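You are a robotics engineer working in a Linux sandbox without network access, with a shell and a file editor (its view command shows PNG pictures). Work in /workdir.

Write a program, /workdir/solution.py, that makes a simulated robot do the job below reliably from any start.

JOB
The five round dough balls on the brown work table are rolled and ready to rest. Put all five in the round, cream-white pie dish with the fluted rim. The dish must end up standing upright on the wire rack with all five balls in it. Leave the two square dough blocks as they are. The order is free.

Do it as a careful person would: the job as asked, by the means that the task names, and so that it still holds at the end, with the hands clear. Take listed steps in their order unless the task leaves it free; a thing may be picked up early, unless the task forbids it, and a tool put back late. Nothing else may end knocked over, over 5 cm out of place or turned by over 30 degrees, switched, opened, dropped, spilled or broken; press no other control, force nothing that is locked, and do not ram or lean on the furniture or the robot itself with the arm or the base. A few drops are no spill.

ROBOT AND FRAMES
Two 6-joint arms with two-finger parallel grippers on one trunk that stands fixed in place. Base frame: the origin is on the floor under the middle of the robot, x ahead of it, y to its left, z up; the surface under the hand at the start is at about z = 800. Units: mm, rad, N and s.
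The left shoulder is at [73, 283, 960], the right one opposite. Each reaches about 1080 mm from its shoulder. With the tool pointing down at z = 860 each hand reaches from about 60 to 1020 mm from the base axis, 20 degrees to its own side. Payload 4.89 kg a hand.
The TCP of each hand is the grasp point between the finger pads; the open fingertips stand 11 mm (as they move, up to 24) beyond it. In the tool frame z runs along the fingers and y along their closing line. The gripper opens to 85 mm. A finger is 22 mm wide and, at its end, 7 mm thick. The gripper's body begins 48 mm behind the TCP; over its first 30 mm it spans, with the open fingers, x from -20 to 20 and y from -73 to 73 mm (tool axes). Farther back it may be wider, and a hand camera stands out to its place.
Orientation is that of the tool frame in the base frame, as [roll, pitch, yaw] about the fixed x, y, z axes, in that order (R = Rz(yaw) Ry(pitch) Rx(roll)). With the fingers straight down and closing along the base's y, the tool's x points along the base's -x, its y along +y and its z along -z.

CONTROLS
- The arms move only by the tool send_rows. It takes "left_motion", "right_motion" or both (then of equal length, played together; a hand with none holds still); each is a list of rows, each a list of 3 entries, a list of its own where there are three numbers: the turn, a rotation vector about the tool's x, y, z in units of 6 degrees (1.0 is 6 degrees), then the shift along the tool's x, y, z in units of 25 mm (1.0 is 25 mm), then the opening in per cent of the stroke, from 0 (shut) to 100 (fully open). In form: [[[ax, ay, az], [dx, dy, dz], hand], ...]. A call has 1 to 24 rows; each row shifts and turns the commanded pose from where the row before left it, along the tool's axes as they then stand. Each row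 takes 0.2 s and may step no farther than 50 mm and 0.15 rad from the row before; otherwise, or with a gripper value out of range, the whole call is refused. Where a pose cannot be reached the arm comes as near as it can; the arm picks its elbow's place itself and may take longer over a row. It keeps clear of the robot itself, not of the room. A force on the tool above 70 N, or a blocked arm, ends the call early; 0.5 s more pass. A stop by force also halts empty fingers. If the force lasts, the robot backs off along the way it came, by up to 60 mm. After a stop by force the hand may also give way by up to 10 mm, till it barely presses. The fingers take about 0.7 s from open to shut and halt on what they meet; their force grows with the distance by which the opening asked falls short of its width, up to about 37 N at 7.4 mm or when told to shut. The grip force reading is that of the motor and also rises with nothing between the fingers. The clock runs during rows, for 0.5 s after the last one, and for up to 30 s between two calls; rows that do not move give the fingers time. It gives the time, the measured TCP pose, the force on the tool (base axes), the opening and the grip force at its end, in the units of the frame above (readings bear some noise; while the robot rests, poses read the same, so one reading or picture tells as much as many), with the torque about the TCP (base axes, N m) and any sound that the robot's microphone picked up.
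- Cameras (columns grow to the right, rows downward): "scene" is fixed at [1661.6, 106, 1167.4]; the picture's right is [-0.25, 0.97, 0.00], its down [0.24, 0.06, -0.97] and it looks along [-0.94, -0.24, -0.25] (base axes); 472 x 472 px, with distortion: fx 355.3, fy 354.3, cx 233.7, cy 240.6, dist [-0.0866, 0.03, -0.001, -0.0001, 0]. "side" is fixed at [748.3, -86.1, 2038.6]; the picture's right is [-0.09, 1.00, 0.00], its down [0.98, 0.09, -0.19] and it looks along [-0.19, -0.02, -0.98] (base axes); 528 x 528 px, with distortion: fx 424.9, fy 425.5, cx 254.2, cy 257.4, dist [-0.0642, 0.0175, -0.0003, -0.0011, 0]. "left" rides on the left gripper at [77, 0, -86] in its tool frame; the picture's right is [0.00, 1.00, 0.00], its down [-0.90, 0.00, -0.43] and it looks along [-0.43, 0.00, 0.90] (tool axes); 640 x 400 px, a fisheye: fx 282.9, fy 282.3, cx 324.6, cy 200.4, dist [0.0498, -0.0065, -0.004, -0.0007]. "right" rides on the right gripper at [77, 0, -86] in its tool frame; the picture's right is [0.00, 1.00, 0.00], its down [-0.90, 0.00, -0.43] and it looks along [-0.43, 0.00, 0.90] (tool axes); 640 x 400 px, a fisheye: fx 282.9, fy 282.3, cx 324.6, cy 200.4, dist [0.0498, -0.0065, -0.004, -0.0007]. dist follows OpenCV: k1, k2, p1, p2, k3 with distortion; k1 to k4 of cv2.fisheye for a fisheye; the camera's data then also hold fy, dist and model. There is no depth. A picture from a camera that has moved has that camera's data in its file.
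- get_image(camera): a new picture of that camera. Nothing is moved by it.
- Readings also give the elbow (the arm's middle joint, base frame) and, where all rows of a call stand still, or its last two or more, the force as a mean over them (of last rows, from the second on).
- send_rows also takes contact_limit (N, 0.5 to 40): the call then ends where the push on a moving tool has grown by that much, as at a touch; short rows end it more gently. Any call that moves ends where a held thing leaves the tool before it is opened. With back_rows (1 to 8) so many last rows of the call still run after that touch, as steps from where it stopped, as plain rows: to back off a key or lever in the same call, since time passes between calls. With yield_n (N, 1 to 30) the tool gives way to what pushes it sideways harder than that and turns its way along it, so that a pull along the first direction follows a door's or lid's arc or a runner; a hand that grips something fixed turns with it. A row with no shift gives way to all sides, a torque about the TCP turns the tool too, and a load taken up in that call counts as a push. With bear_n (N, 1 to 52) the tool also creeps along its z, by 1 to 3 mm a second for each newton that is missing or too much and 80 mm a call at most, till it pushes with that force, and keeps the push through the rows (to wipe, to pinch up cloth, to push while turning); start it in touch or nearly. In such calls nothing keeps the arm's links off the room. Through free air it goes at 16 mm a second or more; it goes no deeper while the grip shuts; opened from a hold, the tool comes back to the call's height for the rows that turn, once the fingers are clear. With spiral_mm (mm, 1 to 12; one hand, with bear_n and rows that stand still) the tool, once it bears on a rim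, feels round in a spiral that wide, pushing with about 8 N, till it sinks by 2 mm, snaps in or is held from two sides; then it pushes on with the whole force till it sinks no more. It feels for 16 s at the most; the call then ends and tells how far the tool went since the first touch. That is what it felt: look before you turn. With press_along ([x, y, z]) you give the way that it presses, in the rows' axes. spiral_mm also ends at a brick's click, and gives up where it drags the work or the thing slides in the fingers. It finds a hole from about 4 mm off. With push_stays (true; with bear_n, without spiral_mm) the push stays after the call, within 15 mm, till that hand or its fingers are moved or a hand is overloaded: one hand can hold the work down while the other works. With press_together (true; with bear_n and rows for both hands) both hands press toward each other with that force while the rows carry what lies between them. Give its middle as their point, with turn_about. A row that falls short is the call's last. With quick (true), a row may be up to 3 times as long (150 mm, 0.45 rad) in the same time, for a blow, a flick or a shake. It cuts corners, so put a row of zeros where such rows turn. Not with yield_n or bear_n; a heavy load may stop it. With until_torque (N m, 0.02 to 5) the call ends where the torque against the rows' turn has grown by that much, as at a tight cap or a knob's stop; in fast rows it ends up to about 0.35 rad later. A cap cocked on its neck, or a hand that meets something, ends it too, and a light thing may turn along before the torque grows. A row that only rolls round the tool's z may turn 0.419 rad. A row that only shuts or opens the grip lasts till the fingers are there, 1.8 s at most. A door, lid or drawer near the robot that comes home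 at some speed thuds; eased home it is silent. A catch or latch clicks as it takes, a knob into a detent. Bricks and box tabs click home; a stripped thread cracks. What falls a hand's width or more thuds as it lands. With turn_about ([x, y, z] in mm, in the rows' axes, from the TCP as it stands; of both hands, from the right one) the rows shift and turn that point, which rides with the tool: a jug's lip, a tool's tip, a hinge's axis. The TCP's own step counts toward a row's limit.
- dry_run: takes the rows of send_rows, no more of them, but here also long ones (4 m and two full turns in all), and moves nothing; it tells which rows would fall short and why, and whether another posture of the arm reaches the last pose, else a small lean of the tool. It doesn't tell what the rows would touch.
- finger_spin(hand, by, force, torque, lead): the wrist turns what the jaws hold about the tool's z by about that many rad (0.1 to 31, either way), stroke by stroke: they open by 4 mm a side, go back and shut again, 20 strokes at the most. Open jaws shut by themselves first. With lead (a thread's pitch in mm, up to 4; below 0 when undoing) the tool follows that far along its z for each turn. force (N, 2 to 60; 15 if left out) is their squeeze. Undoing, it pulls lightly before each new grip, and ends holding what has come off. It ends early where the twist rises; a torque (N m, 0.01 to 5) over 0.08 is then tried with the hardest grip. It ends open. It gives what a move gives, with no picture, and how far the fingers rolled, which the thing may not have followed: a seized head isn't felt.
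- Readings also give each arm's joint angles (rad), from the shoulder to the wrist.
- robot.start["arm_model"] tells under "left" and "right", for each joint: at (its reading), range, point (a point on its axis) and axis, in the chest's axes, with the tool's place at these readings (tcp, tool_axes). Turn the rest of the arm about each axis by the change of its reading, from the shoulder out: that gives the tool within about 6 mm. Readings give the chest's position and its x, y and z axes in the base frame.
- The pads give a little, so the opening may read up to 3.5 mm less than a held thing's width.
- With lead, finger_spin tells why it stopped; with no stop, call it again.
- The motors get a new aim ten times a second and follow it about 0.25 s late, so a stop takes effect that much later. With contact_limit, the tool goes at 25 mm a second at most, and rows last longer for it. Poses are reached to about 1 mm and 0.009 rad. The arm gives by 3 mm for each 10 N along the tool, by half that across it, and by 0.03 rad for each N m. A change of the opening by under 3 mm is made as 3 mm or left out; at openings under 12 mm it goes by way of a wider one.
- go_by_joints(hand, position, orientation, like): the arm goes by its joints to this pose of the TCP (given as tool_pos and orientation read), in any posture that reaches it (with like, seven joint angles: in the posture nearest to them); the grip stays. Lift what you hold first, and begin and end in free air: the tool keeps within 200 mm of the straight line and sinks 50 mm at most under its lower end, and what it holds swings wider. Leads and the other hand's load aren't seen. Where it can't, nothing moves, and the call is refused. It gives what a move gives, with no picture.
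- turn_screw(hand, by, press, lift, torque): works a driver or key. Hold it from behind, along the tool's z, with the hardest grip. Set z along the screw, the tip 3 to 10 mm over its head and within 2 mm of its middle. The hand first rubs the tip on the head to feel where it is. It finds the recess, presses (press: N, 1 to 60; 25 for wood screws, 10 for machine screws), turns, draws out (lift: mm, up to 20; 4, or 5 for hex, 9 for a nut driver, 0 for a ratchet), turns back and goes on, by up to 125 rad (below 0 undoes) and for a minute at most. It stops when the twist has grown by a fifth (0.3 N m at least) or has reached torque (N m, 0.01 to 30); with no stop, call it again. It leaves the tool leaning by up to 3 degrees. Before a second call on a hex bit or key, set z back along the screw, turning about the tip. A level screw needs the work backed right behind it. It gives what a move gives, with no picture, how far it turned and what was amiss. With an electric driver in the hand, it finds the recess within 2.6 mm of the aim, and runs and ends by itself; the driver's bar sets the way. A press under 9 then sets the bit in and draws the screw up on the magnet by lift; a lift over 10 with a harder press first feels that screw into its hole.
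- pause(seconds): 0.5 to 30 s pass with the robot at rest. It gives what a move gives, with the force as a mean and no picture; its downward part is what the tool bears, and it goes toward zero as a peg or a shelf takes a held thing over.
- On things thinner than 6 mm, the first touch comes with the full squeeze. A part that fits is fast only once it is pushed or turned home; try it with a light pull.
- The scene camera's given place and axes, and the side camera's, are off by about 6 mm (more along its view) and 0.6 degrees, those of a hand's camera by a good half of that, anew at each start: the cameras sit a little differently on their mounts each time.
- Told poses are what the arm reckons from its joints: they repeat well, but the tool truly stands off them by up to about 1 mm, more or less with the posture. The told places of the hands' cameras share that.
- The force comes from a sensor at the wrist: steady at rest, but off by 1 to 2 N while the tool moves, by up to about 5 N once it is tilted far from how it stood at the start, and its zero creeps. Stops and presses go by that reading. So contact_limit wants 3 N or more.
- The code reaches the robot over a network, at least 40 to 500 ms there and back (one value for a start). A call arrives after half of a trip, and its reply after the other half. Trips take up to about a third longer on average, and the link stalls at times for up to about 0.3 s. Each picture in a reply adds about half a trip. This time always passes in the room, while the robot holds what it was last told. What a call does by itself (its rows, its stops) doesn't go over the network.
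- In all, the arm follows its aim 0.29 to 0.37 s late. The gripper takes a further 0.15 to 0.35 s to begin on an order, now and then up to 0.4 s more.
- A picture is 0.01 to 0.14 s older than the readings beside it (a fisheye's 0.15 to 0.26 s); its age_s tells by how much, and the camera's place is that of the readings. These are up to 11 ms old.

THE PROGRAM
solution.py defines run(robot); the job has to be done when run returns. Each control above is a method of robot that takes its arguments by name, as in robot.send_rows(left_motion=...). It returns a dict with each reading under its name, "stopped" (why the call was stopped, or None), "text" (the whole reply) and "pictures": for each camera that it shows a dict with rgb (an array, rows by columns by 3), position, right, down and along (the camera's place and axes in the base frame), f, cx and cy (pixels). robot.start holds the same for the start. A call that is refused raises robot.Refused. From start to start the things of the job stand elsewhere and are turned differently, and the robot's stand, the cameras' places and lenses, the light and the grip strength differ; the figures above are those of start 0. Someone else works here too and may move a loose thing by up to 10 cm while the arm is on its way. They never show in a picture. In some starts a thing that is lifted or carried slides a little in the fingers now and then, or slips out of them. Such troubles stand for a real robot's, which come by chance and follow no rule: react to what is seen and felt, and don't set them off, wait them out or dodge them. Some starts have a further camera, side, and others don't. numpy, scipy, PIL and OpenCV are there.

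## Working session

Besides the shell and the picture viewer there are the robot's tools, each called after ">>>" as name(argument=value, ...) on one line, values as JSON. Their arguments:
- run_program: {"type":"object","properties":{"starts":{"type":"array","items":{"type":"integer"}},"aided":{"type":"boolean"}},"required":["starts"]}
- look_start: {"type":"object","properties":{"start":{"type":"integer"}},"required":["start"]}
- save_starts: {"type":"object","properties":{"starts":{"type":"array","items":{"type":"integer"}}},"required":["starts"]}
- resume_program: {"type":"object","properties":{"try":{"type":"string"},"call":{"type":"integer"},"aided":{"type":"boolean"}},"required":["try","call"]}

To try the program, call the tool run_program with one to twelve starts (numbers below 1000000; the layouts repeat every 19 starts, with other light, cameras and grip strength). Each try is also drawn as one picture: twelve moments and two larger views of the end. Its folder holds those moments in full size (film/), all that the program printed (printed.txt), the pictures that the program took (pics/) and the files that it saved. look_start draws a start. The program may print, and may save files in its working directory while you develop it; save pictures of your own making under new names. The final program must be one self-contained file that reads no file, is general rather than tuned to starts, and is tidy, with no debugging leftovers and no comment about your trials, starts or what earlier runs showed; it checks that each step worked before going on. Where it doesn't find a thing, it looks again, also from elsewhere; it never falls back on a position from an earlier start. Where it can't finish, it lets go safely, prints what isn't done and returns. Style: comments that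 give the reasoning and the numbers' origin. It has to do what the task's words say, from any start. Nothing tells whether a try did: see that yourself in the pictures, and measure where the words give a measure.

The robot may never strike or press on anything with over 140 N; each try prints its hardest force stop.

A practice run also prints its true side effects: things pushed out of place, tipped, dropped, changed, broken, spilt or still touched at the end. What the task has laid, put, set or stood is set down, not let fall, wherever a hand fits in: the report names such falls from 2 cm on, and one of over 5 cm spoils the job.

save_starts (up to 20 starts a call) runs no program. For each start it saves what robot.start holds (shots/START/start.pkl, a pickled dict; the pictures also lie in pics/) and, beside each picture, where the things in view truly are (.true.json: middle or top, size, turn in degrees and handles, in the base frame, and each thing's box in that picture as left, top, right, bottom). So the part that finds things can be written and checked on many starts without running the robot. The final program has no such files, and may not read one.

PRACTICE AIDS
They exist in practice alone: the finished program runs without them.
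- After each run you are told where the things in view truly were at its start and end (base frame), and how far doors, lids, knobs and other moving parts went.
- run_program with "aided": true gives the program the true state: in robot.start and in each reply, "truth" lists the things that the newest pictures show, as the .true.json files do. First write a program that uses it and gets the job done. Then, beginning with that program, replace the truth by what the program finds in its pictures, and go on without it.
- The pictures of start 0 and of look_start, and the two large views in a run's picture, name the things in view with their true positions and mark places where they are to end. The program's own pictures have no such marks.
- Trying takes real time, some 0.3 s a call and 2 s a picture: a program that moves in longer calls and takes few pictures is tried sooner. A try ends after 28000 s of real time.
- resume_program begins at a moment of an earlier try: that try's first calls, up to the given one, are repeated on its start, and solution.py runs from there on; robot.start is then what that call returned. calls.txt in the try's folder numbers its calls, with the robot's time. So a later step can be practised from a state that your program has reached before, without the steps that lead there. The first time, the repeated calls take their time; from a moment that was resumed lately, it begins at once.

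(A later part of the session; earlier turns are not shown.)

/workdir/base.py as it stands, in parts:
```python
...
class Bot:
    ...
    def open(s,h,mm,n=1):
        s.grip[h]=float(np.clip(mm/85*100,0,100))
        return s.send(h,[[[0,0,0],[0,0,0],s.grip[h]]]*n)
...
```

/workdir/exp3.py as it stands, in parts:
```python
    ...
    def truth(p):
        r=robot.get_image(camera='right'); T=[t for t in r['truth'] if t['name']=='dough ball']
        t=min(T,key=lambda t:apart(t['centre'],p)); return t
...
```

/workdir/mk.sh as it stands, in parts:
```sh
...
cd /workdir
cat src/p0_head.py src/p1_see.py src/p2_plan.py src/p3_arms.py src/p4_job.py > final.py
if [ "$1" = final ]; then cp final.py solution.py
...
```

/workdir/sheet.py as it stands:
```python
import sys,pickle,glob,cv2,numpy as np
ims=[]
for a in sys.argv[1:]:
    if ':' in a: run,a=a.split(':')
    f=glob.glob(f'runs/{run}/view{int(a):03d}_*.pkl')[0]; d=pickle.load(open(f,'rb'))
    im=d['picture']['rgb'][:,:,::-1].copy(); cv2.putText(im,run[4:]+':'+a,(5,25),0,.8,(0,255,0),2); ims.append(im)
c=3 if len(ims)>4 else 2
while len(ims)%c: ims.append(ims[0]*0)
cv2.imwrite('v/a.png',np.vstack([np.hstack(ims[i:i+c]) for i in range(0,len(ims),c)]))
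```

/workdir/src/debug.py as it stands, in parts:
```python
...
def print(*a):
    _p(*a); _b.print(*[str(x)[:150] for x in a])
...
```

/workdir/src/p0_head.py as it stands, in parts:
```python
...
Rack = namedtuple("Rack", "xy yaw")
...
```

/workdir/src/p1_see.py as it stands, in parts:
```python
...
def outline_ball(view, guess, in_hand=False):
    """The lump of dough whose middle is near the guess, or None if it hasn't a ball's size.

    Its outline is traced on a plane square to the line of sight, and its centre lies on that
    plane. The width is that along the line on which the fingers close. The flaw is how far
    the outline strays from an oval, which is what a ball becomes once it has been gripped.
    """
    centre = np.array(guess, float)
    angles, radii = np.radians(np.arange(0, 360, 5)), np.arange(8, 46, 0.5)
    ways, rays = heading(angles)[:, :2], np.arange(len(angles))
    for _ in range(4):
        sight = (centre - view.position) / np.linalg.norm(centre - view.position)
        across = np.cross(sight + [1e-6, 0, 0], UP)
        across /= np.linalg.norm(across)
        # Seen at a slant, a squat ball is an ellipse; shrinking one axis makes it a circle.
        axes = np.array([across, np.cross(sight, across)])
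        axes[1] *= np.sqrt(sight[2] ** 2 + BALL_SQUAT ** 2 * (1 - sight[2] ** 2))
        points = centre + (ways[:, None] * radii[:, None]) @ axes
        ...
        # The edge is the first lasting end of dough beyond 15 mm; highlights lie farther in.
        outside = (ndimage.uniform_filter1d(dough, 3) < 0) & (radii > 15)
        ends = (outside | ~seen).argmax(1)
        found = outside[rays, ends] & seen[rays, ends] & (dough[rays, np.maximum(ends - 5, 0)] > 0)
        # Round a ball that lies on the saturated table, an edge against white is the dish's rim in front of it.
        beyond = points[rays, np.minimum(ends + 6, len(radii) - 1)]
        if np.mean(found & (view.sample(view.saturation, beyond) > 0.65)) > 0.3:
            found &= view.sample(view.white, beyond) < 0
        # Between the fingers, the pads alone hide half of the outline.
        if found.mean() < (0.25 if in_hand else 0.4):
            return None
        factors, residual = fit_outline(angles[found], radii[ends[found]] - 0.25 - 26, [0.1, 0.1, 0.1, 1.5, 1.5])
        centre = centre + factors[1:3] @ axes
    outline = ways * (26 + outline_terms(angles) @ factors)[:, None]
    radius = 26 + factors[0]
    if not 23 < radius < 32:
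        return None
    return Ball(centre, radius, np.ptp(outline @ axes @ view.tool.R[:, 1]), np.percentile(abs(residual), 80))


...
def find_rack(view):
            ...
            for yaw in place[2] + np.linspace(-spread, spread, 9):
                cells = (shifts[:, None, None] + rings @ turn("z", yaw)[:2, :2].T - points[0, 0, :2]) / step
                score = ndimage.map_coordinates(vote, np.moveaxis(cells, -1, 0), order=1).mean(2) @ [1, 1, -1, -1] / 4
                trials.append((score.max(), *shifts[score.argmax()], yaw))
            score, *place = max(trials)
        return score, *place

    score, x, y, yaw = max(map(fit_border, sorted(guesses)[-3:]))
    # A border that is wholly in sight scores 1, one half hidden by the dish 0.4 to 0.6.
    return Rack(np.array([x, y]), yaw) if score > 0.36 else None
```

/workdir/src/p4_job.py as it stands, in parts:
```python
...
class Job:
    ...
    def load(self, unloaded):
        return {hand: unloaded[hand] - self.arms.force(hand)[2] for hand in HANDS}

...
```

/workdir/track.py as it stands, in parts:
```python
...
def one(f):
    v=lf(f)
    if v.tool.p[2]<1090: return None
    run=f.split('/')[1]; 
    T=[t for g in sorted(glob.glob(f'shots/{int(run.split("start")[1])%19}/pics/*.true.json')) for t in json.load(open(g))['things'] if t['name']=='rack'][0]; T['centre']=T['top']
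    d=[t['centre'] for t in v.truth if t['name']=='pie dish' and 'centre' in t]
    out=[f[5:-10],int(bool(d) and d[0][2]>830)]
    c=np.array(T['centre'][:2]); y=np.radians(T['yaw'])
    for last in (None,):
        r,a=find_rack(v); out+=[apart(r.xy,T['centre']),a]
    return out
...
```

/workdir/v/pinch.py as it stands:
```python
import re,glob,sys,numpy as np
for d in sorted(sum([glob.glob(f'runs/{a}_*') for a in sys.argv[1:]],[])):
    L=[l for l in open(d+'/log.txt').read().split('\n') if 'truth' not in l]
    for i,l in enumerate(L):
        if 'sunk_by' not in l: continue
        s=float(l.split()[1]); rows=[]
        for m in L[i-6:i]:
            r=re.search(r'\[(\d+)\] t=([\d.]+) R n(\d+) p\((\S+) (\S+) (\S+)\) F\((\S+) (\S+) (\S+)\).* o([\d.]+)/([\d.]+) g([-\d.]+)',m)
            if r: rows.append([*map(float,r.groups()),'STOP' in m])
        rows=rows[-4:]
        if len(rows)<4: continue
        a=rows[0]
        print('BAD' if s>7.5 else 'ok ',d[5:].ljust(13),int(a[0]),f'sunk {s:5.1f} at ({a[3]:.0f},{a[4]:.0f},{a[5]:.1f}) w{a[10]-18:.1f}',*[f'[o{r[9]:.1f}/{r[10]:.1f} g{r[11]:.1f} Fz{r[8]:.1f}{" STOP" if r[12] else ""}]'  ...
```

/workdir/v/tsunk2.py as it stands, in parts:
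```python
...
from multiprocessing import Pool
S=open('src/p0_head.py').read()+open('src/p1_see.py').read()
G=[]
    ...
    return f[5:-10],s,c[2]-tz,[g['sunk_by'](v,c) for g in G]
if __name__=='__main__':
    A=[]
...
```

>>> run_program(starts=[20,34,36,37,38,39,40,41,42,43], aided=true)

```text
start 20: the program ran to its end; ended at 260 s after 144 calls; force stops 0; side effects: none; picture: runs/017_start20/film.png
truly, at the start (base frame, mm): dough ball middle [653.0, -45.0, 820.0]; pie dish top [423.0, -62.0, 807.0], turned -104.0 degrees; dough ball middle [647.0, 33.0, 820.0]; dough ball middle [666.0, 165.0, 818.0]; dough ball middle [627.0, 279.0, 819.0]; dough ball middle [463.0, 254.0, 819.0]; pie dish middle [423.0, -62.0, 822.0], turned -104.0 degrees; rack top [834.0, -277.0, 818.0], turned -174.0 degrees; dough block middle [522.0, -269.0, 811.0]; dough block middle [468.0, -272.0, 811.0]; clear bottle middle [760.0, 570.0, 1164.0], turned -90.0 degrees; baking powder bottle middle [885.0, 575.0, 1169.0], turned 0.0 degrees; cooling rack middle [834.0, -277.0, 809.0], turned -174.0 degrees; blue bottle middle [1000.0, 580.0, 1174.0], turned -90.0 degrees
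truly, at the end (base frame, mm): dough ball middle [880.0, -323.0, 846.0]; pie dish top [832.0, -277.0, 825.0], turned -99.0 degrees; dough ball middle [833.0, -276.0, 845.0]; dough ball middle [880.0, -228.0, 843.0]; dough ball middle [789.0, -232.0, 844.0]; dough ball middle [787.0, -323.0, 842.0]; pie dish middle [832.0, -277.0, 840.0], turned -99.0 degrees; rack top [834.0, -277.0, 818.0], turned -174.0 degrees; dough block middle [522.0, -269.0, 811.0]
Setback: the ball didn't come up with the hand.
Setback: staged: the held thing left the tool.
Done: the dish stands on the rack with all five balls.

start 34: the program ran to its end; ended at 249 s after 133 calls; force stops 0; side effects: none; picture: runs/017_start34/film.png
truly, at the start (base frame, mm): dough ball middle [653.0, -95.0, 820.0]; pie dish top [412.0, -60.0, 807.0], turned -90.0 degrees; dough ball middle [647.0, -17.0, 820.0]; dough ball middle [666.0, 115.0, 818.0]; dough ball middle [627.0, 229.0, 819.0]; dough ball middle [463.0, 204.0, 819.0]; pie dish middle [412.0, -60.0, 822.0], turned -90.0 degrees; rack top [768.0, -380.0, 818.0], turned 6.0 degrees; clear bottle middle [760.0, 520.0, 1164.0], turned -90.0 degrees; lid middle [760.0, 520.0, 1263.0], turned -90.0 degrees; dough block middle [522.0, -319.0, 811.0]; dough block middle [468.0, -322.0, 811.0]; baking powder bottle middle [885.0, 525.0, 1169.0], turned 0.0 degrees; glossy yellow dough middle [609.0, 685.0, 1088.0]; lid middle [885.0, 525.0, 1273.0], turned 0.0 degrees; cooling rack middle [768.0, -380.0, 809.0], turned 6.0 degrees
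truly, at the end (base frame, mm): dough ball middle [770.0, -374.0, 845.0]; pie dish top [767.0, -377.0, 825.0], turned -85.0 degrees; dough ball middle [723.0, -421.0, 845.0]; dough ball middle [724.0, -333.0, 843.0]; dough ball middle [816.0, -422.0, 843.0]; dough ball middle [814.0, -331.0, 844.0]; pie dish middle [767.0, -377.0, 840.0], turned -85.0 degrees; rack top [768.0, -380.0, 818.0], turned 6.0 degrees; pale folded dough middle [464.0, 685.0, 1089.0]; dough block middle [522.0, -319.0, 811.0]
Done: the dish stands on the rack with all five balls.

start 36: the program ran to its end; ended at 308 s after 136 calls; force stops 0; side effects: none; picture: runs/017_start36/film.png
truly, at the start (base frame, mm): dough ball middle [653.0, 5.0, 820.0]; pie dish top [442.0, -15.0, 807.0], turned -70.0 degrees; dough ball middle [647.0, 83.0, 820.0]; dough ball middle [666.0, 215.0, 818.0]; dough ball middle [627.0, 329.0, 819.0]; dough ball middle [463.0, 304.0, 819.0]; pie dish middle [442.0, -15.0, 822.0], turned -70.0 degrees; rack top [945.0, -141.0, 818.0], turned -87.0 degrees; dough block middle [522.0, -219.0, 811.0]; dough block middle [468.0, -222.0, 811.0]; clear bottle middle [760.0, 620.0, 1164.0], turned -90.0 degrees; lid middle [760.0, 620.0, 1263.0], turned -90.0 degrees; cooling rack middle [945.0, -141.0, 809.0], turned -87.0 degrees
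truly, at the end (base frame, mm): dough ball middle [978.0, -119.0, 843.0]; pie dish top [940.0, -144.0, 825.0], turned -55.0 degrees; dough ball middle [905.0, -196.0, 845.0]; dough ball middle [999.0, -78.0, 845.0]; dough ball middle [992.0, -183.0, 842.0]; dough ball middle [890.0, -108.0, 844.0]; pie dish middle [940.0, -144.0, 840.0], turned -55.0 degrees; rack top [945.0, -141.0, 818.0], turned -87.0 degrees
Setback: staged: the held thing left the tool.
Setback: staged: the held thing left the tool.
Setback: staged: the held thing left the tool.
Done: the dish stands on the rack with all five balls.

start 37: the program ran to its end; ended at 260 s after 131 calls; force stops 0; side effects: none; picture: runs/017_start37/film.png
truly, at the start (base frame, mm): dough ball middle [653.0, -45.0, 820.0]; pie dish top [438.0, -64.0, 807.0], turned 168.0 degrees; dough ball middle [647.0, 33.0, 820.0]; dough ball middle [666.0, 165.0, 818.0]; dough ball middle [627.0, 279.0, 819.0]; dough ball middle [463.0, 254.0, 819.0]; pie dish middle [438.0, -64.0, 822.0], turned 168.0 degrees; rack top [846.0, -323.0, 818.0], turned 168.0 degrees; clear bottle middle [760.0, 570.0, 1164.0], turned -90.0 degrees; dough block middle [522.0, -269.0, 811.0]; dough block middle [468.0, -272.0, 811.0]; lid middle [760.0, 570.0, 1263.0], turned -90.0 degrees; baking powder bottle middle [885.0, 575.0, 1169.0], turned 0.0 degrees; glossy yellow dough middle [608.0, 735.0, 1088.0]; steel dough pan middle [540.0, 735.0, 1085.0], turned -88.0 degrees; pale folded dough middle [464.0, 735.0, 1089.0]
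truly, at the end (base frame, mm): dough ball middle [816.0, -379.0, 845.0]; pie dish top [844.0, -324.0, 825.0], turned -168.0 degrees; dough ball middle [846.0, -320.0, 846.0]; dough ball middle [788.0, -295.0, 843.0]; dough ball middle [904.0, -353.0, 844.0]; dough ball middle [873.0, -266.0, 844.0]; pie dish middle [844.0, -324.0, 840.0], turned -168.0 degrees; rack top [846.0, -323.0, 818.0], turned 168.0 degrees; dough block middle [522.0, -269.0, 811.0]
Done: the dish stands on the rack with all five balls.

start 38: the program ran to its end; ended at 277 s after 146 calls; force stops 0; side effects: none; picture: runs/017_start38/film.png
truly, at the start (base frame, mm): dough ball middle [603.0, -45.0, 820.0]; pie dish top [377.0, -13.0, 807.0], turned -72.0 degrees; dough ball middle [597.0, 33.0, 820.0]; dough ball middle [616.0, 165.0, 818.0]; dough ball middle [577.0, 279.0, 819.0]; dough ball middle [413.0, 254.0, 819.0]; pie dish middle [377.0, -13.0, 822.0], turned -72.0 degrees; rack top [877.0, -204.0, 818.0], turned 148.0 degrees; clear bottle middle [710.0, 570.0, 1164.0], turned -90.0 degrees; lid middle [710.0, 570.0, 1263.0], turned -90.0 degrees; dough block middle [472.0, -269.0, 811.0]; baking powder bottle middle [835.0, 575.0, 1169.0], turned 0.0 degrees; dough block middle [418.0, -272.0, 811.0]; glossy yellow dough middle [559.0, 735.0, 1088.0]; steel dough pan middle [490.0, 735.0, 1085.0], turned -88.0 degrees; cooling rack middle [877.0, -204.0, 809.0], turned 148.0 degrees
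truly, at the end (base frame, mm): dough ball middle [839.0, -251.0, 845.0]; pie dish top [880.0, -205.0, 825.0], turned -64.0 degrees; dough ball middle [881.0, -203.0, 845.0]; dough ball middle [832.0, -160.0, 843.0]; dough ball middle [927.0, -246.0, 843.0]; dough ball middle [925.0, -156.0, 844.0]; pie dish middle [880.0, -205.0, 840.0], turned -64.0 degrees; rack top [877.0, -204.0, 818.0], turned 148.0 degrees
Setback: the ball didn't come up with the hand.
Done: the dish stands on the rack with all five balls.

start 39: the program ran to its end; ended at 379 s after 208 calls; force stops 0; side effects: none; picture: runs/017_start39/film.png
truly, at the start (base frame, mm): dough ball middle [653.0, -45.0, 820.0]; pie dish top [423.0, -62.0, 807.0], turned -104.0 degrees; dough ball middle [647.0, 33.0, 820.0]; dough ball middle [666.0, 165.0, 818.0]; dough ball middle [627.0, 279.0, 819.0]; dough ball middle [463.0, 254.0, 819.0]; pie dish middle [423.0, -62.0, 822.0], turned -104.0 degrees; rack top [834.0, -277.0, 818.0], turned -174.0 degrees; dough block middle [522.0, -269.0, 811.0]; clear bottle middle [760.0, 570.0, 1164.0], turned -90.0 degrees; cooling rack middle [834.0, -277.0, 809.0], turned -174.0 degrees; dough block middle [468.0, -272.0, 811.0]; baking powder bottle middle [885.0, 575.0, 1169.0], turned 0.0 degrees; steel dough pan middle [540.0, 735.0, 1085.0], turned -88.0 degrees
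truly, at the end (base frame, mm): dough ball middle [833.0, -276.0, 845.0]; pie dish top [833.0, -277.0, 825.0], turned -99.0 degrees; dough ball middle [788.0, -320.0, 845.0]; dough ball middle [797.0, -229.0, 842.0]; dough ball middle [875.0, -320.0, 844.0]; dough ball middle [880.0, -230.0, 844.0]; pie dish middle [833.0, -277.0, 840.0], turned -99.0 degrees; rack top [834.0, -277.0, 818.0], turned -174.0 degrees; dough block middle [522.0, -269.0, 811.0]
Setback: the ball didn't come up with the hand.
Setback: the ball didn't come up with the hand.
Setback: the ball didn't come up with the hand.
Setback: the ball didn't come up with the hand.
Setback: the ball didn't come up with the hand.
Done: the dish stands on the rack with all five balls.

start 40: the program ran to its end; ended at 248 s after 131 calls; force stops 0; side effects: none; picture: runs/017_start40/film.png
truly, at the start (base frame, mm): dough ball middle [653.0, 5.0, 820.0]; pie dish top [420.0, 23.0, 807.0], turned 88.0 degrees; dough ball middle [647.0, 83.0, 820.0]; dough ball middle [666.0, 215.0, 818.0]; dough ball middle [627.0, 329.0, 819.0]; dough ball middle [463.0, 304.0, 819.0]; pie dish middle [420.0, 23.0, 822.0], turned 88.0 degrees; rack top [822.0, -286.0, 818.0], turned -162.0 degrees; clear bottle middle [760.0, 620.0, 1164.0], turned -90.0 degrees; dough block middle [522.0, -219.0, 811.0]; baking powder bottle middle [885.0, 625.0, 1169.0], turned 0.0 degrees; dough block middle [468.0, -222.0, 811.0]; glossy yellow dough middle [609.0, 785.0, 1088.0]; steel dough pan middle [540.0, 785.0, 1085.0], turned -88.0 degrees; pale folded dough middle [464.0, 785.0, 1089.0]; blue bottle middle [1000.0, 630.0, 1174.0], turned -90.0 degrees
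truly, at the end (base frame, mm): dough ball middle [822.0, -287.0, 845.0]; pie dish top [821.0, -289.0, 825.0], turned 90.0 degrees; dough ball middle [773.0, -332.0, 845.0]; dough ball middle [776.0, -240.0, 843.0]; dough ball middle [860.0, -337.0, 844.0]; dough ball middle [872.0, -245.0, 844.0]; pie dish middle [821.0, -289.0, 840.0], turned 90.0 degrees; rack top [822.0, -286.0, 818.0], turned -162.0 degrees; dough block middle [522.0, -219.0, 811.0]
Setback: the carry was stopped (staged: the held thing left the tool).
Done: the dish stands on the rack with all five balls.

start 41: the program ran to its end; ended at 263 s after 132 calls; force stops 0; side effects: none; picture: runs/017_start41/film.png
truly, at the start (base frame, mm): dough ball middle [603.0, -45.0, 820.0]; pie dish top [385.0, -19.0, 807.0], turned -178.0 degrees; dough ball middle [597.0, 33.0, 820.0]; dough ball middle [616.0, 165.0, 818.0]; dough ball middle [577.0, 279.0, 819.0]; dough ball middle [413.0, 254.0, 819.0]; pie dish middle [385.0, -19.0, 822.0], turned -178.0 degrees; rack top [767.0, -282.0, 818.0], turned -27.0 degrees; dough block middle [472.0, -269.0, 811.0]; dough block middle [418.0, -272.0, 811.0]; cooling rack middle [767.0, -282.0, 809.0], turned -27.0 degrees; clear bottle middle [710.0, 570.0, 1164.0], turned -90.0 degrees
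truly, at the end (base frame, mm): dough ball middle [727.0, -330.0, 845.0]; pie dish top [769.0, -284.0, 825.0], turned -171.0 degrees; dough ball middle [771.0, -283.0, 845.0]; dough ball middle [720.0, -240.0, 843.0]; dough ball middle [814.0, -327.0, 844.0]; dough ball middle [814.0, -236.0, 844.0]; pie dish middle [769.0, -284.0, 840.0], turned -171.0 degrees; rack top [767.0, -282.0, 818.0], turned -27.0 degrees; cooling rack middle [767.0, -282.0, 809.0], turned -27.0 degrees
Setback: the carry was stopped (staged: the held thing left the tool).
Done: the dish stands on the rack with all five balls.

start 42: the program ran to its end; ended at 237 s after 126 calls; force stops 0; side effects: none; picture: runs/017_start42/film.png
truly, at the start (base frame, mm): dough ball middle [703.0, -45.0, 820.0]; pie dish top [454.0, -83.0, 807.0], turned -170.0 degrees; dough ball middle [697.0, 33.0, 820.0]; dough ball middle [716.0, 165.0, 818.0]; dough ball middle [677.0, 279.0, 819.0]; dough ball middle [513.0, 254.0, 819.0]; pie dish middle [454.0, -83.0, 822.0], turned -170.0 degrees; rack top [870.0, -443.0, 818.0], turned 90.0 degrees; dough block middle [518.0, -272.0, 811.0]; dough block middle [572.0, -269.0, 811.0]
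truly, at the end (base frame, mm): dough ball middle [866.0, -360.0, 845.0]; pie dish top [866.0, -360.0, 825.0], turned -145.0 degrees; dough ball middle [839.0, -417.0, 845.0]; dough ball middle [817.0, -324.0, 843.0]; dough ball middle [928.0, -388.0, 843.0]; dough ball middle [895.0, -301.0, 844.0]; pie dish middle [866.0, -360.0, 840.0], turned -145.0 degrees; rack top [870.0, -443.0, 818.0], turned 90.0 degrees; dough block middle [572.0, -269.0, 811.0]; dough block middle [518.0, -272.0, 811.0]
Setback: the ball has slipped out of the hand.
Done: the dish stands on the rack with all five balls.

start 43: the program ran to its end; ended at 375 s after 229 calls; force stops 0; side effects: none; picture: runs/017_start43/film.png
truly, at the start (base frame, mm): dough ball middle [603.0, -45.0, 820.0]; pie dish top [395.0, -60.0, 807.0], turned -171.0 degrees; dough ball middle [597.0, 33.0, 820.0]; dough ball middle [616.0, 165.0, 818.0]; dough ball middle [577.0, 279.0, 819.0]; dough ball middle [413.0, 254.0, 819.0]; pie dish middle [395.0, -60.0, 822.0], turned -171.0 degrees; rack top [879.0, -266.0, 818.0], turned -141.0 degrees; clear bottle middle [710.0, 570.0, 1164.0], turned -90.0 degrees; dough block middle [472.0, -269.0, 811.0]; dough block middle [418.0, -272.0, 811.0]; lid middle [710.0, 570.0, 1263.0], turned -90.0 degrees; baking powder bottle middle [835.0, 575.0, 1169.0], turned 0.0 degrees; glossy yellow dough middle [559.0, 735.0, 1088.0]; steel dough pan middle [490.0, 735.0, 1085.0], turned -88.0 degrees; lid middle [835.0, 575.0, 1273.0], turned 0.0 degrees
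truly, at the end (base frame, mm): dough ball middle [789.0, -303.0, 845.0]; pie dish top [787.0, -305.0, 825.0], turned -165.0 degrees; dough ball middle [743.0, -350.0, 845.0]; dough ball middle [832.0, -258.0, 843.0]; dough ball middle [834.0, -350.0, 844.0]; dough ball middle [743.0, -261.0, 844.0]; pie dish middle [787.0, -305.0, 840.0], turned -165.0 degrees; rack top [879.0, -266.0, 818.0], turned -141.0 degrees
Setback: the rack is not to be seen.
Setback: the rack is not to be seen.
Setback: the rack is not to be seen.
Setback: the rack is not to be seen.
Setback: the rack is not to be seen.
Setback: the rack is not to be seen.
Setback: the rack is not to be seen.
Setback: the rack is not to be seen.
Setback: the rack is not to be seen.
Setback: the rack is not to be seen.
Setback: the rack is not to be seen.
Setback: the rack is not to be seen.
Not done: the dish isn't seen standing on the rack.
```

```bash
cd /workdir && python3 v/pinch.py 017 | grep "BAD\|start39"; awk '/STAGE fool/{p=1} p' runs/017_start43/log.txt | grep -B2 "find_rack" | grep "pic\|find_rack" | head -18 | tr '\n' ' '; n=$(awk '/STAGE fool/{p=1} p' runs/017_start43/log.txt | grep -B2 "find_rack" | grep -o "\[[0-9]*\] pic" | head -4 | tr -d '[]a-z'); python3 sheet.py 017_start43:$(echo $n)
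```

```text
BAD 017_start20   10 sunk  15.3 at (651,-46,825.0) w53.5 [o50.4/49.9 g0.5 Fz0.3] [o46.4/45.9 g0.0 Fz0.0 STOP] [o46.4/45.9 g0.0 Fz-0.4]
BAD 017_start38   94 sunk  15.4 at (578,278,825.3) w47.9 [o47.2/47.0 g0.0 Fz0.2] [o43.2/43.0 g0.2 Fz0.3] [o43.2/43.0 g0.0 Fz-0.2]
ok  017_start39   10 sunk   2.9 at (664,163,825.4) w47.2 [o46.4/46.4 g0.6 Fz0.9] [o42.4/42.4 g0.5 Fz0.8] [o42.4/42.4 g0.1 Fz-0.3]
ok  017_start39   30 sunk   5.2 at (651,-45,824.8) w52.7 [o47.7/49.8 g0.9 Fz0.4] [o44.7/45.8 g0.6 Fz0.5] [o44.7/45.8 g0.4 Fz-1.0]
ok  017_start39   46 sunk   3.7 at (646,33,825.3) w54.0 [o51.2/50.8 g0.4 Fz0.7] [o46.4/46.8 g0.9 Fz1.3] [o46.4/46.8 g1.0 Fz-0.9]
ok  017_start39   62 sunk   2.6 at (462,254,824.9) w47.0 [o47.7/47.5 g0.2 Fz0.4] [o43.7/43.5 g1.1 Fz0.5] [o43.7/43.5 g0.6 Fz-1.3]
ok  017_start39   78 sunk   7.3 at (625,276,826.9) w48.0 [o47.7/47.5 g0.7 Fz0.2] [o43.7/43.5 g0.9 Fz0.1] [o43.7/43.5 g0.6 Fz-1.0]
BAD 017_start39   94 sunk   inf at (751,214,826.7) w46.8 [o46.4/46.3 g0.1 Fz0.1] [o42.4/42.3 g0.2 Fz0.0] [o42.4/42.3 g0.1 Fz-0.3]
BAD 017_start39   107 sunk   inf at (750,216,826.1) w46.2 [o46.4/45.9 g0.0 Fz-0.5] [o42.0/41.9 g0.2 Fz-0.3 STOP] [o42.0/41.9 g0.1 Fz-0.4]
BAD 017_start39   120 sunk   inf at (749,215,826.3) w45.7 [o42.8/42.5 g0.0 Fz1.0] [o39.3/38.5 g0.1 Fz0.9] [o38.9/38.5 g0.0 Fz-1.0]
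BAD 017_start39   163 sunk   inf at (754,210,826.8) w45.9 [o42.4/42.0 g0.1 Fz0.3] [o38.4/38.0 g0.0 Fz0.2] [o38.4/38.0 g0.0 Fz-1.0]
BAD 017_start39   178 sunk   8.7 at (753,207,827.2) w46.1 [o42.4/41.7 g0.2 Fz0.8] [o38.4/37.7 g0.4 Fz1.0] [o38.4/37.7 g0.2 Fz-0.9]
ok  017_start39   193 sunk   2.2 at (751,210,826.8) w47.2 [o41.2/41.6 g0.0 Fz0.0] [o37.6/37.6 g0.6 Fz0.4] [o37.6/37.6 g0.2 Fz-1.3]
   [113] pic right       find_rack ([874.3, -268.5], 39)    [115] pic right       find_rack None    [117] pic right       find_rack None    [119] pic right       find_rack None    [123] pic right       find_rack ([872.7, -269.3], 40)    [125] pic right       find_rack None    [127] pic right       find_rack None    [129] pic right       find_rack None    [133] pic right       find_rack ([874.8, -268.2], 39) 
```

View /workdir/v/a.png

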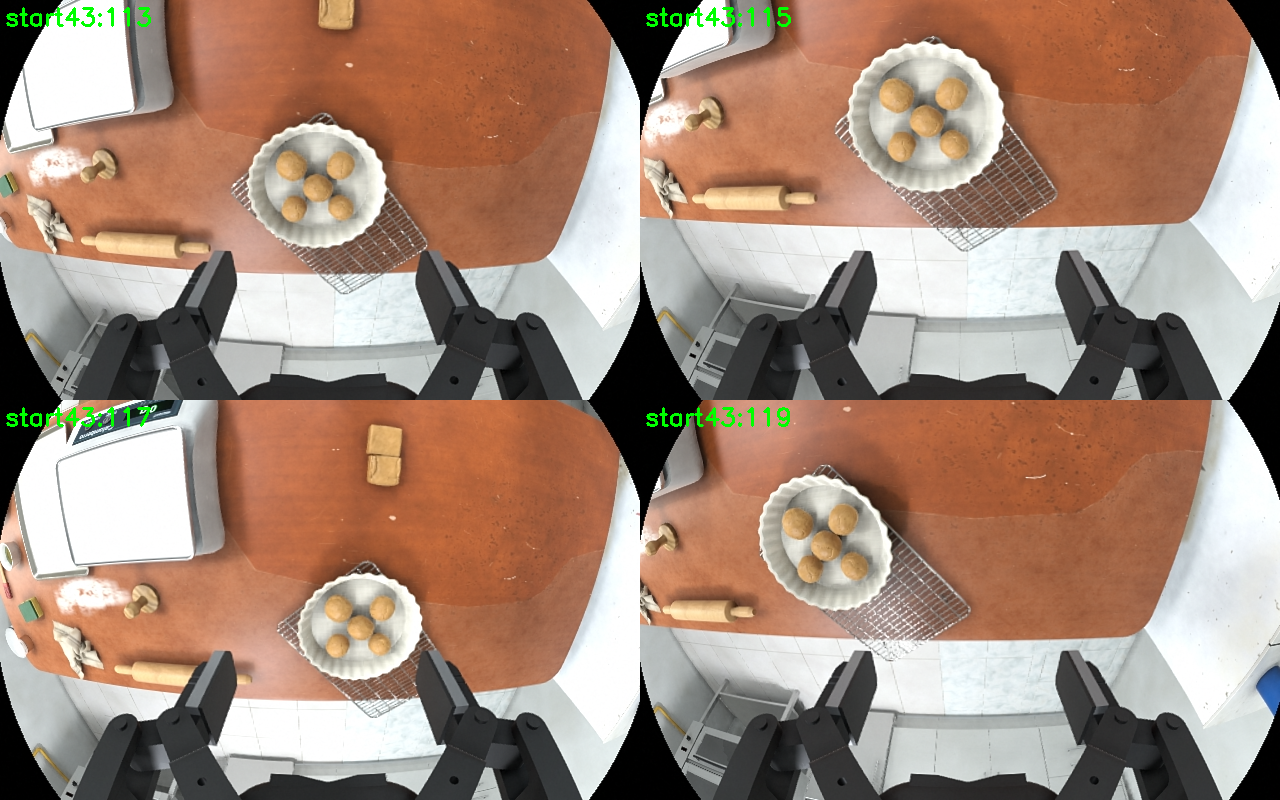

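```bash
cd /workdir && for n in 98 111 124 167 182 197; do grep -A3 "\[$n\] t=" runs/017_start39/log.txt | cut -c1-110 | tr '\n' ' '; echo; done; python3 sheet.py 017_start39:95 99 112 125 168 198
cat > v/track2.py <<'E'
import re,glob,pickle,json,numpy as np
from multiprocessing import Pool
g={}; exec((open('src/p0_head.py').read()+open('src/p1_see.py').read()).replace('Rack(np.array([x, y]), yaw) if score > 0.36 else None','(x,y,yaw,score)'),g)
def one(f):
    d=pickle.load(open(f,'rb'))
    if d['p'][2]<1090 or d['p'][0]<550 or (d['p'][1]>0): return None
    run=f.split('/')[1]
    T=[t for q in sorted(glob.glob(f'shots/{int(run.split("start")[1])%19}/pics/*.true.json')) for t in json.load(open(q))['things'] if t['name']=='rack'][0]
    v=g['View'](d['picture'],g['Pose'](d['p'],d['R']),d['opening'],d['mount'])
    x,y,yaw,s=g['find_rack'](v)
    return f[5:-10],np.round(d['p'][:2],-1).tolist(),round(np.hypot(x-T['top'][0],y-T['top'][1])),round(float(s),2)
if __name__=='__main__':
    F=sorted(glob.glob('runs/017_start43/view1[12]*.pkl'))[:8]
    for d in sorted(glob.glob('runs/01[2467]*')): F+=sorted(glob.glob(d+'/view*right.pkl'))[-4:]
    X=[x for x in Pool(4).map(one,F) if x]
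    for x in X:
        if x[3]<0.44 or x[2]>12: print(x)
    print(len(X))
E
python3 v/track2.py
```

```text
   [98] t=180.0 R n2 p(751.1 214.7 842.5) F(-0.5 -0.2 -0.3) T(0.02 -0.07 0.00) o42.4/42.3 g0.1        truth dough ball [755.0, 219.0, 833.0] None None    [99] pic right       sunk_by inf 
   [111] t=203.8 R n2 p(750.3 215.5 842.3) F(-0.3 -0.1 -0.4) T(0.05 -0.07 -0.02) o42.0/41.9 g0.1     [112] pic right       sunk_by inf    [113] t=205.3 R n2 p(750.8 214.6 827.1) F(-0.5 -0.2 -0.2) T(0.04 -0.07 0.02) o42.0/41.9 g0.0  
   [124] t=227.1 R n2 p(750.2 216.0 841.9) F(0.3 -0.3 -1.0) T(0.06 0.02 0.00) o38.9/38.5 g0.0        truth dough ball [754.0, 220.0, 820.0] None None    [125] pic right       sunk_by inf 
   [167] t=310.6 R n2 p(753.3 209.5 842.4) F(0.2 -0.4 -1.0) T(0.10 0.02 0.00) o38.4/38.0 g0.0        truth dough ball [760.0, 216.0, 821.0] None None    [168] pic right       sunk_by inf 
   [182] t=335.5 R n2 p(752.9 208.3 842.4) F(-0.1 0.1 -0.9) T(0.01 -0.03 -0.01) o38.4/37.7 g0.2        truth dough ball [756.0, 212.0, 829.0] None None    [183] pic right       sunk_by 8.7 
   [197] t=360.3 R n2 p(751.5 209.9 841.8) F(0.2 0.8 -1.3) T(-0.09 0.02 -0.02) o37.6/37.6 g0.2     [198] pic right       sunk_by 2.2    [199] t=362.2 R n5 p(752.4 209.5 901.9) F(0.4 -0.3 -0.8) T(0.04 0.05 0.01) o37.2/37.6 g0.0  
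('017_start43/view111', [750.0, -310.0], 25, 0.33)
('017_start43/view113', [640.0, -290.0], 5, 0.4)
('017_start43/view115', [740.0, -240.0], 0, 0.33)
('017_start43/view117', [560.0, -380.0], 6, 0.28)
('017_start43/view119', [700.0, -60.0], 3, 0.31)
('017_start43/view121', [750.0, -310.0], 25, 0.33)
('017_start43/view123', [640.0, -290.0], 7, 0.39)
('017_start43/view125', [740.0, -240.0], 1, 0.33)
('012_start105/view123', [810.0, -280.0], 4, 0.43)
('014_start25/view201', [700.0, -200.0], 4, 0.37)
('014_start25/view205', [640.0, -290.0], 5, 0.42)
('014_start26/view128', [640.0, -290.0], 4, 0.4)
('014_start27/view123', [640.0, -290.0], 5, 0.42)
('014_start28/view108', [640.0, -290.0], 2, 0.38)
('014_start29/view136', [820.0, -280.0], 5, 0.43)
('016_start25/view131', [790.0, -380.0], 3, 0.43)
('016_start25/view133', [640.0, -290.0], 4, 0.42)
('017_start42/view126', [640.0, -290.0], 12, 0.37)
('017_start43/view223', [640.0, -290.0], 4, 0.4)
('017_start43/view225', [740.0, -240.0], 1, 0.33)
('017_start43/view227', [560.0, -380.0], 8, 0.27)
('017_start43/view229', [700.0, -60.0], 2, 0.31)
128
```

View /workdir/v/a.png

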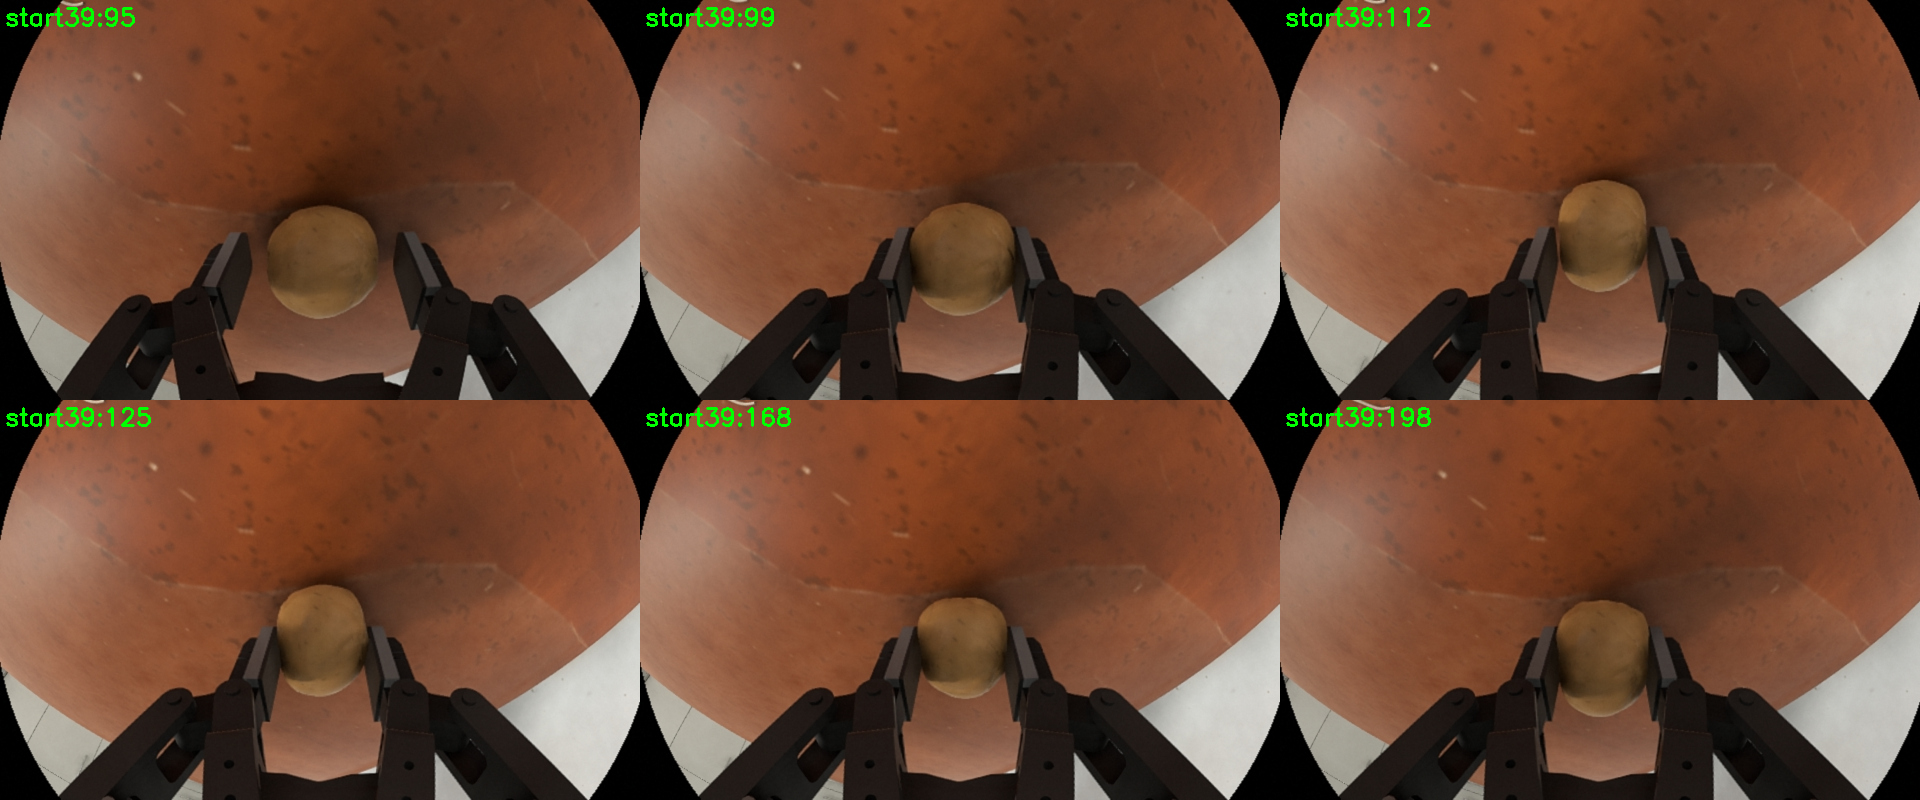

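```bash
cd /workdir && python3 - <<'E'
def sub(f,a,b):
    s=open(f).read(); assert s.count(a)==1,(f,a); open(f,'w').write(s.replace(a,b))
P='src/p1_see.py'; J='src/p4_job.py'
sub(P,'''    plane. The width is that along the line on which the fingers close. The flaw is how far
    the outline strays from an oval, which is what a ball becomes once it has been gripped.
    """
''','''    plane. The width is that along the line on which the fingers close. The flaw is how far
    the outline strays from an oval, which is what a ball becomes once it has been gripped.
    """
    # In the hand, the pads hide half of the outline and take up to 5 off the radius.
    least_share, least_radius = (0.25, 19) if in_hand else (0.4, 23)
''')
sub(P,'''        # Between the fingers, the pads alone hide half of the outline.
        if found.mean() < (0.25 if in_hand else 0.4):
''','''        if found.mean() < least_share:
''')
sub(P,'if not 23 < radius < 32:','if not least_radius < radius < 32:')
sub(P,'''    # A border that is wholly in sight scores 1, one half hidden by the dish 0.4 to 0.6.
    return Rack(np.array([x, y]), yaw) if score > 0.36 else None''','''    # The score is about the share of the border in sight; the dish and the floor may leave a third.
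    return Rack(np.array([x, y]), yaw) if score > 0.26 else None''')
E
cat > v/tsunk3.py <<'E'
import re,glob,pickle,numpy as np
from multiprocessing import Pool
g={}; exec(open('src/p0_head.py').read()+open('src/p1_see.py').read(),g)
def lv(f):
    d=pickle.load(open(f,'rb')); return d,g['View'](d['picture'],g['Pose'](d['p'],d['R']),d['opening'],d['mount'])
def one(a):
    f0,f,s=a; d0,v0=lv(f0); d,v=lv(f); R=d['R']
    h=3+22*abs(R[2,2])+11*abs(R[2,0])-19; c=d0['p']-R[:,2]*h/R[2,2]
    close=g['outline_ball'](v0,c,True)
    if close is None: return f,s,np.nan,np.nan,np.nan,0
    tz=lambda d:min([np.array(t['centre']) for t in d['truth'] or [] if t['name']=='dough ball' and 'centre' in t] or [np.full(3,np.nan)],key=lambda t:np.linalg.norm(t-c))[2]
    return f[5:-10],s,16-(tz(d)-tz(d0)),g['sunk_by'](v,close.centre+d['p']-d0['p']),np.linalg.norm(close.centre-c),np.degrees(np.arccos(-R[2,2]))
if __name__=='__main__':
    A=[]
    for d in sorted(glob.glob('runs/01[24567]_*')):
        t=open(d+'/log.txt').read()
        for n,s in re.findall(r'\[(\d+)\] pic right\n(?:.*truth.*\n)*\s+sunk_by (\S+)',t):
            prev=[f for f in sorted(glob.glob(d+'/view*.pkl')) if int(f[-13:-10])<int(n)][-1]
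            A.append((prev,f'{d}/view{int(n):03d}_right.pkl',float(s)))
    X=Pool(4).map(one,A); print(len(X),'close dist pct',np.nanpercentile([x[4] for x in X],[50,95,100]))
    for x in sorted(X,key=lambda x:x[3]):
        if not x[3]<5.5 or x[2]>5: print(x[0],'was',x[1],'true',x[2],'now',round(x[3],1),'lean',round(x[5]))
E
python3 v/tsunk3.py
```

```text
Traceback (most recent call last):
  File "/workdir/v/tsunk3.py", line 18, in <module>
    prev=[f for f in sorted(glob.glob(d+'/view*.pkl')) if int(f[-13:-10])<int(n)][-1]
                                                          ~~~^^^^^^^^^^^^
ValueError: invalid literal for int() with base 10: 'w09'
```

```bash
cd /workdir && sed -i "s/int(f\[-13:-10\])/int(f.split('view')[1][:3])/" v/tsunk3.py && python3 v/tsunk3.py
```

```text
277 close dist pct [1.96788598 3.14377711 3.63418071]
012_start108/view079 was 4.8 true nan now 7.2 lean 10
017_start39/view183 was 8.7 true 4.0 now 9.1 lean 10
017_start39/view168 was inf true 12.0 now 9.1 lean 10
012_start107/view080 was 8.9 true nan now 10.5 lean 10
012_start110/view031 was 10.8 true nan now 10.8 lean 0
012_start105/view063 was inf true nan now 13.1 lean 0
014_start24/view109 was 14.7 true 15.0 now 13.4 lean 0
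015_start20/view015 was 15.2 true 15.0 now 14.0 lean 0
015_start31/view192 was 15.7 true 16.0 now 14.2 lean 0
012_start106/view016 was 15.0 true nan now 14.9 lean 0
015_start29/view064 was 15.0 true 16.0 now 14.9 lean 0
015_start31/view015 was 15.1 true 15.0 now 15.0 lean 0
016_start29/view015 was 15.9 true 15.0 now 15.1 lean 0
017_start38/view099 was 15.4 true 16.0 now 15.7 lean 0
017_start20/view015 was 15.3 true 15.0 now 16.4 lean 0
015_start29/view015 was 16.3 true 15.0 now 16.7 lean 0
014_start25/view045 was 15.6 true 15.0 now 16.9 lean 0
017_start39/view125 was inf true 14.0 now 19.8 lean 10
017_start39/view112 was inf true 16.0 now 21.9 lean 10
```

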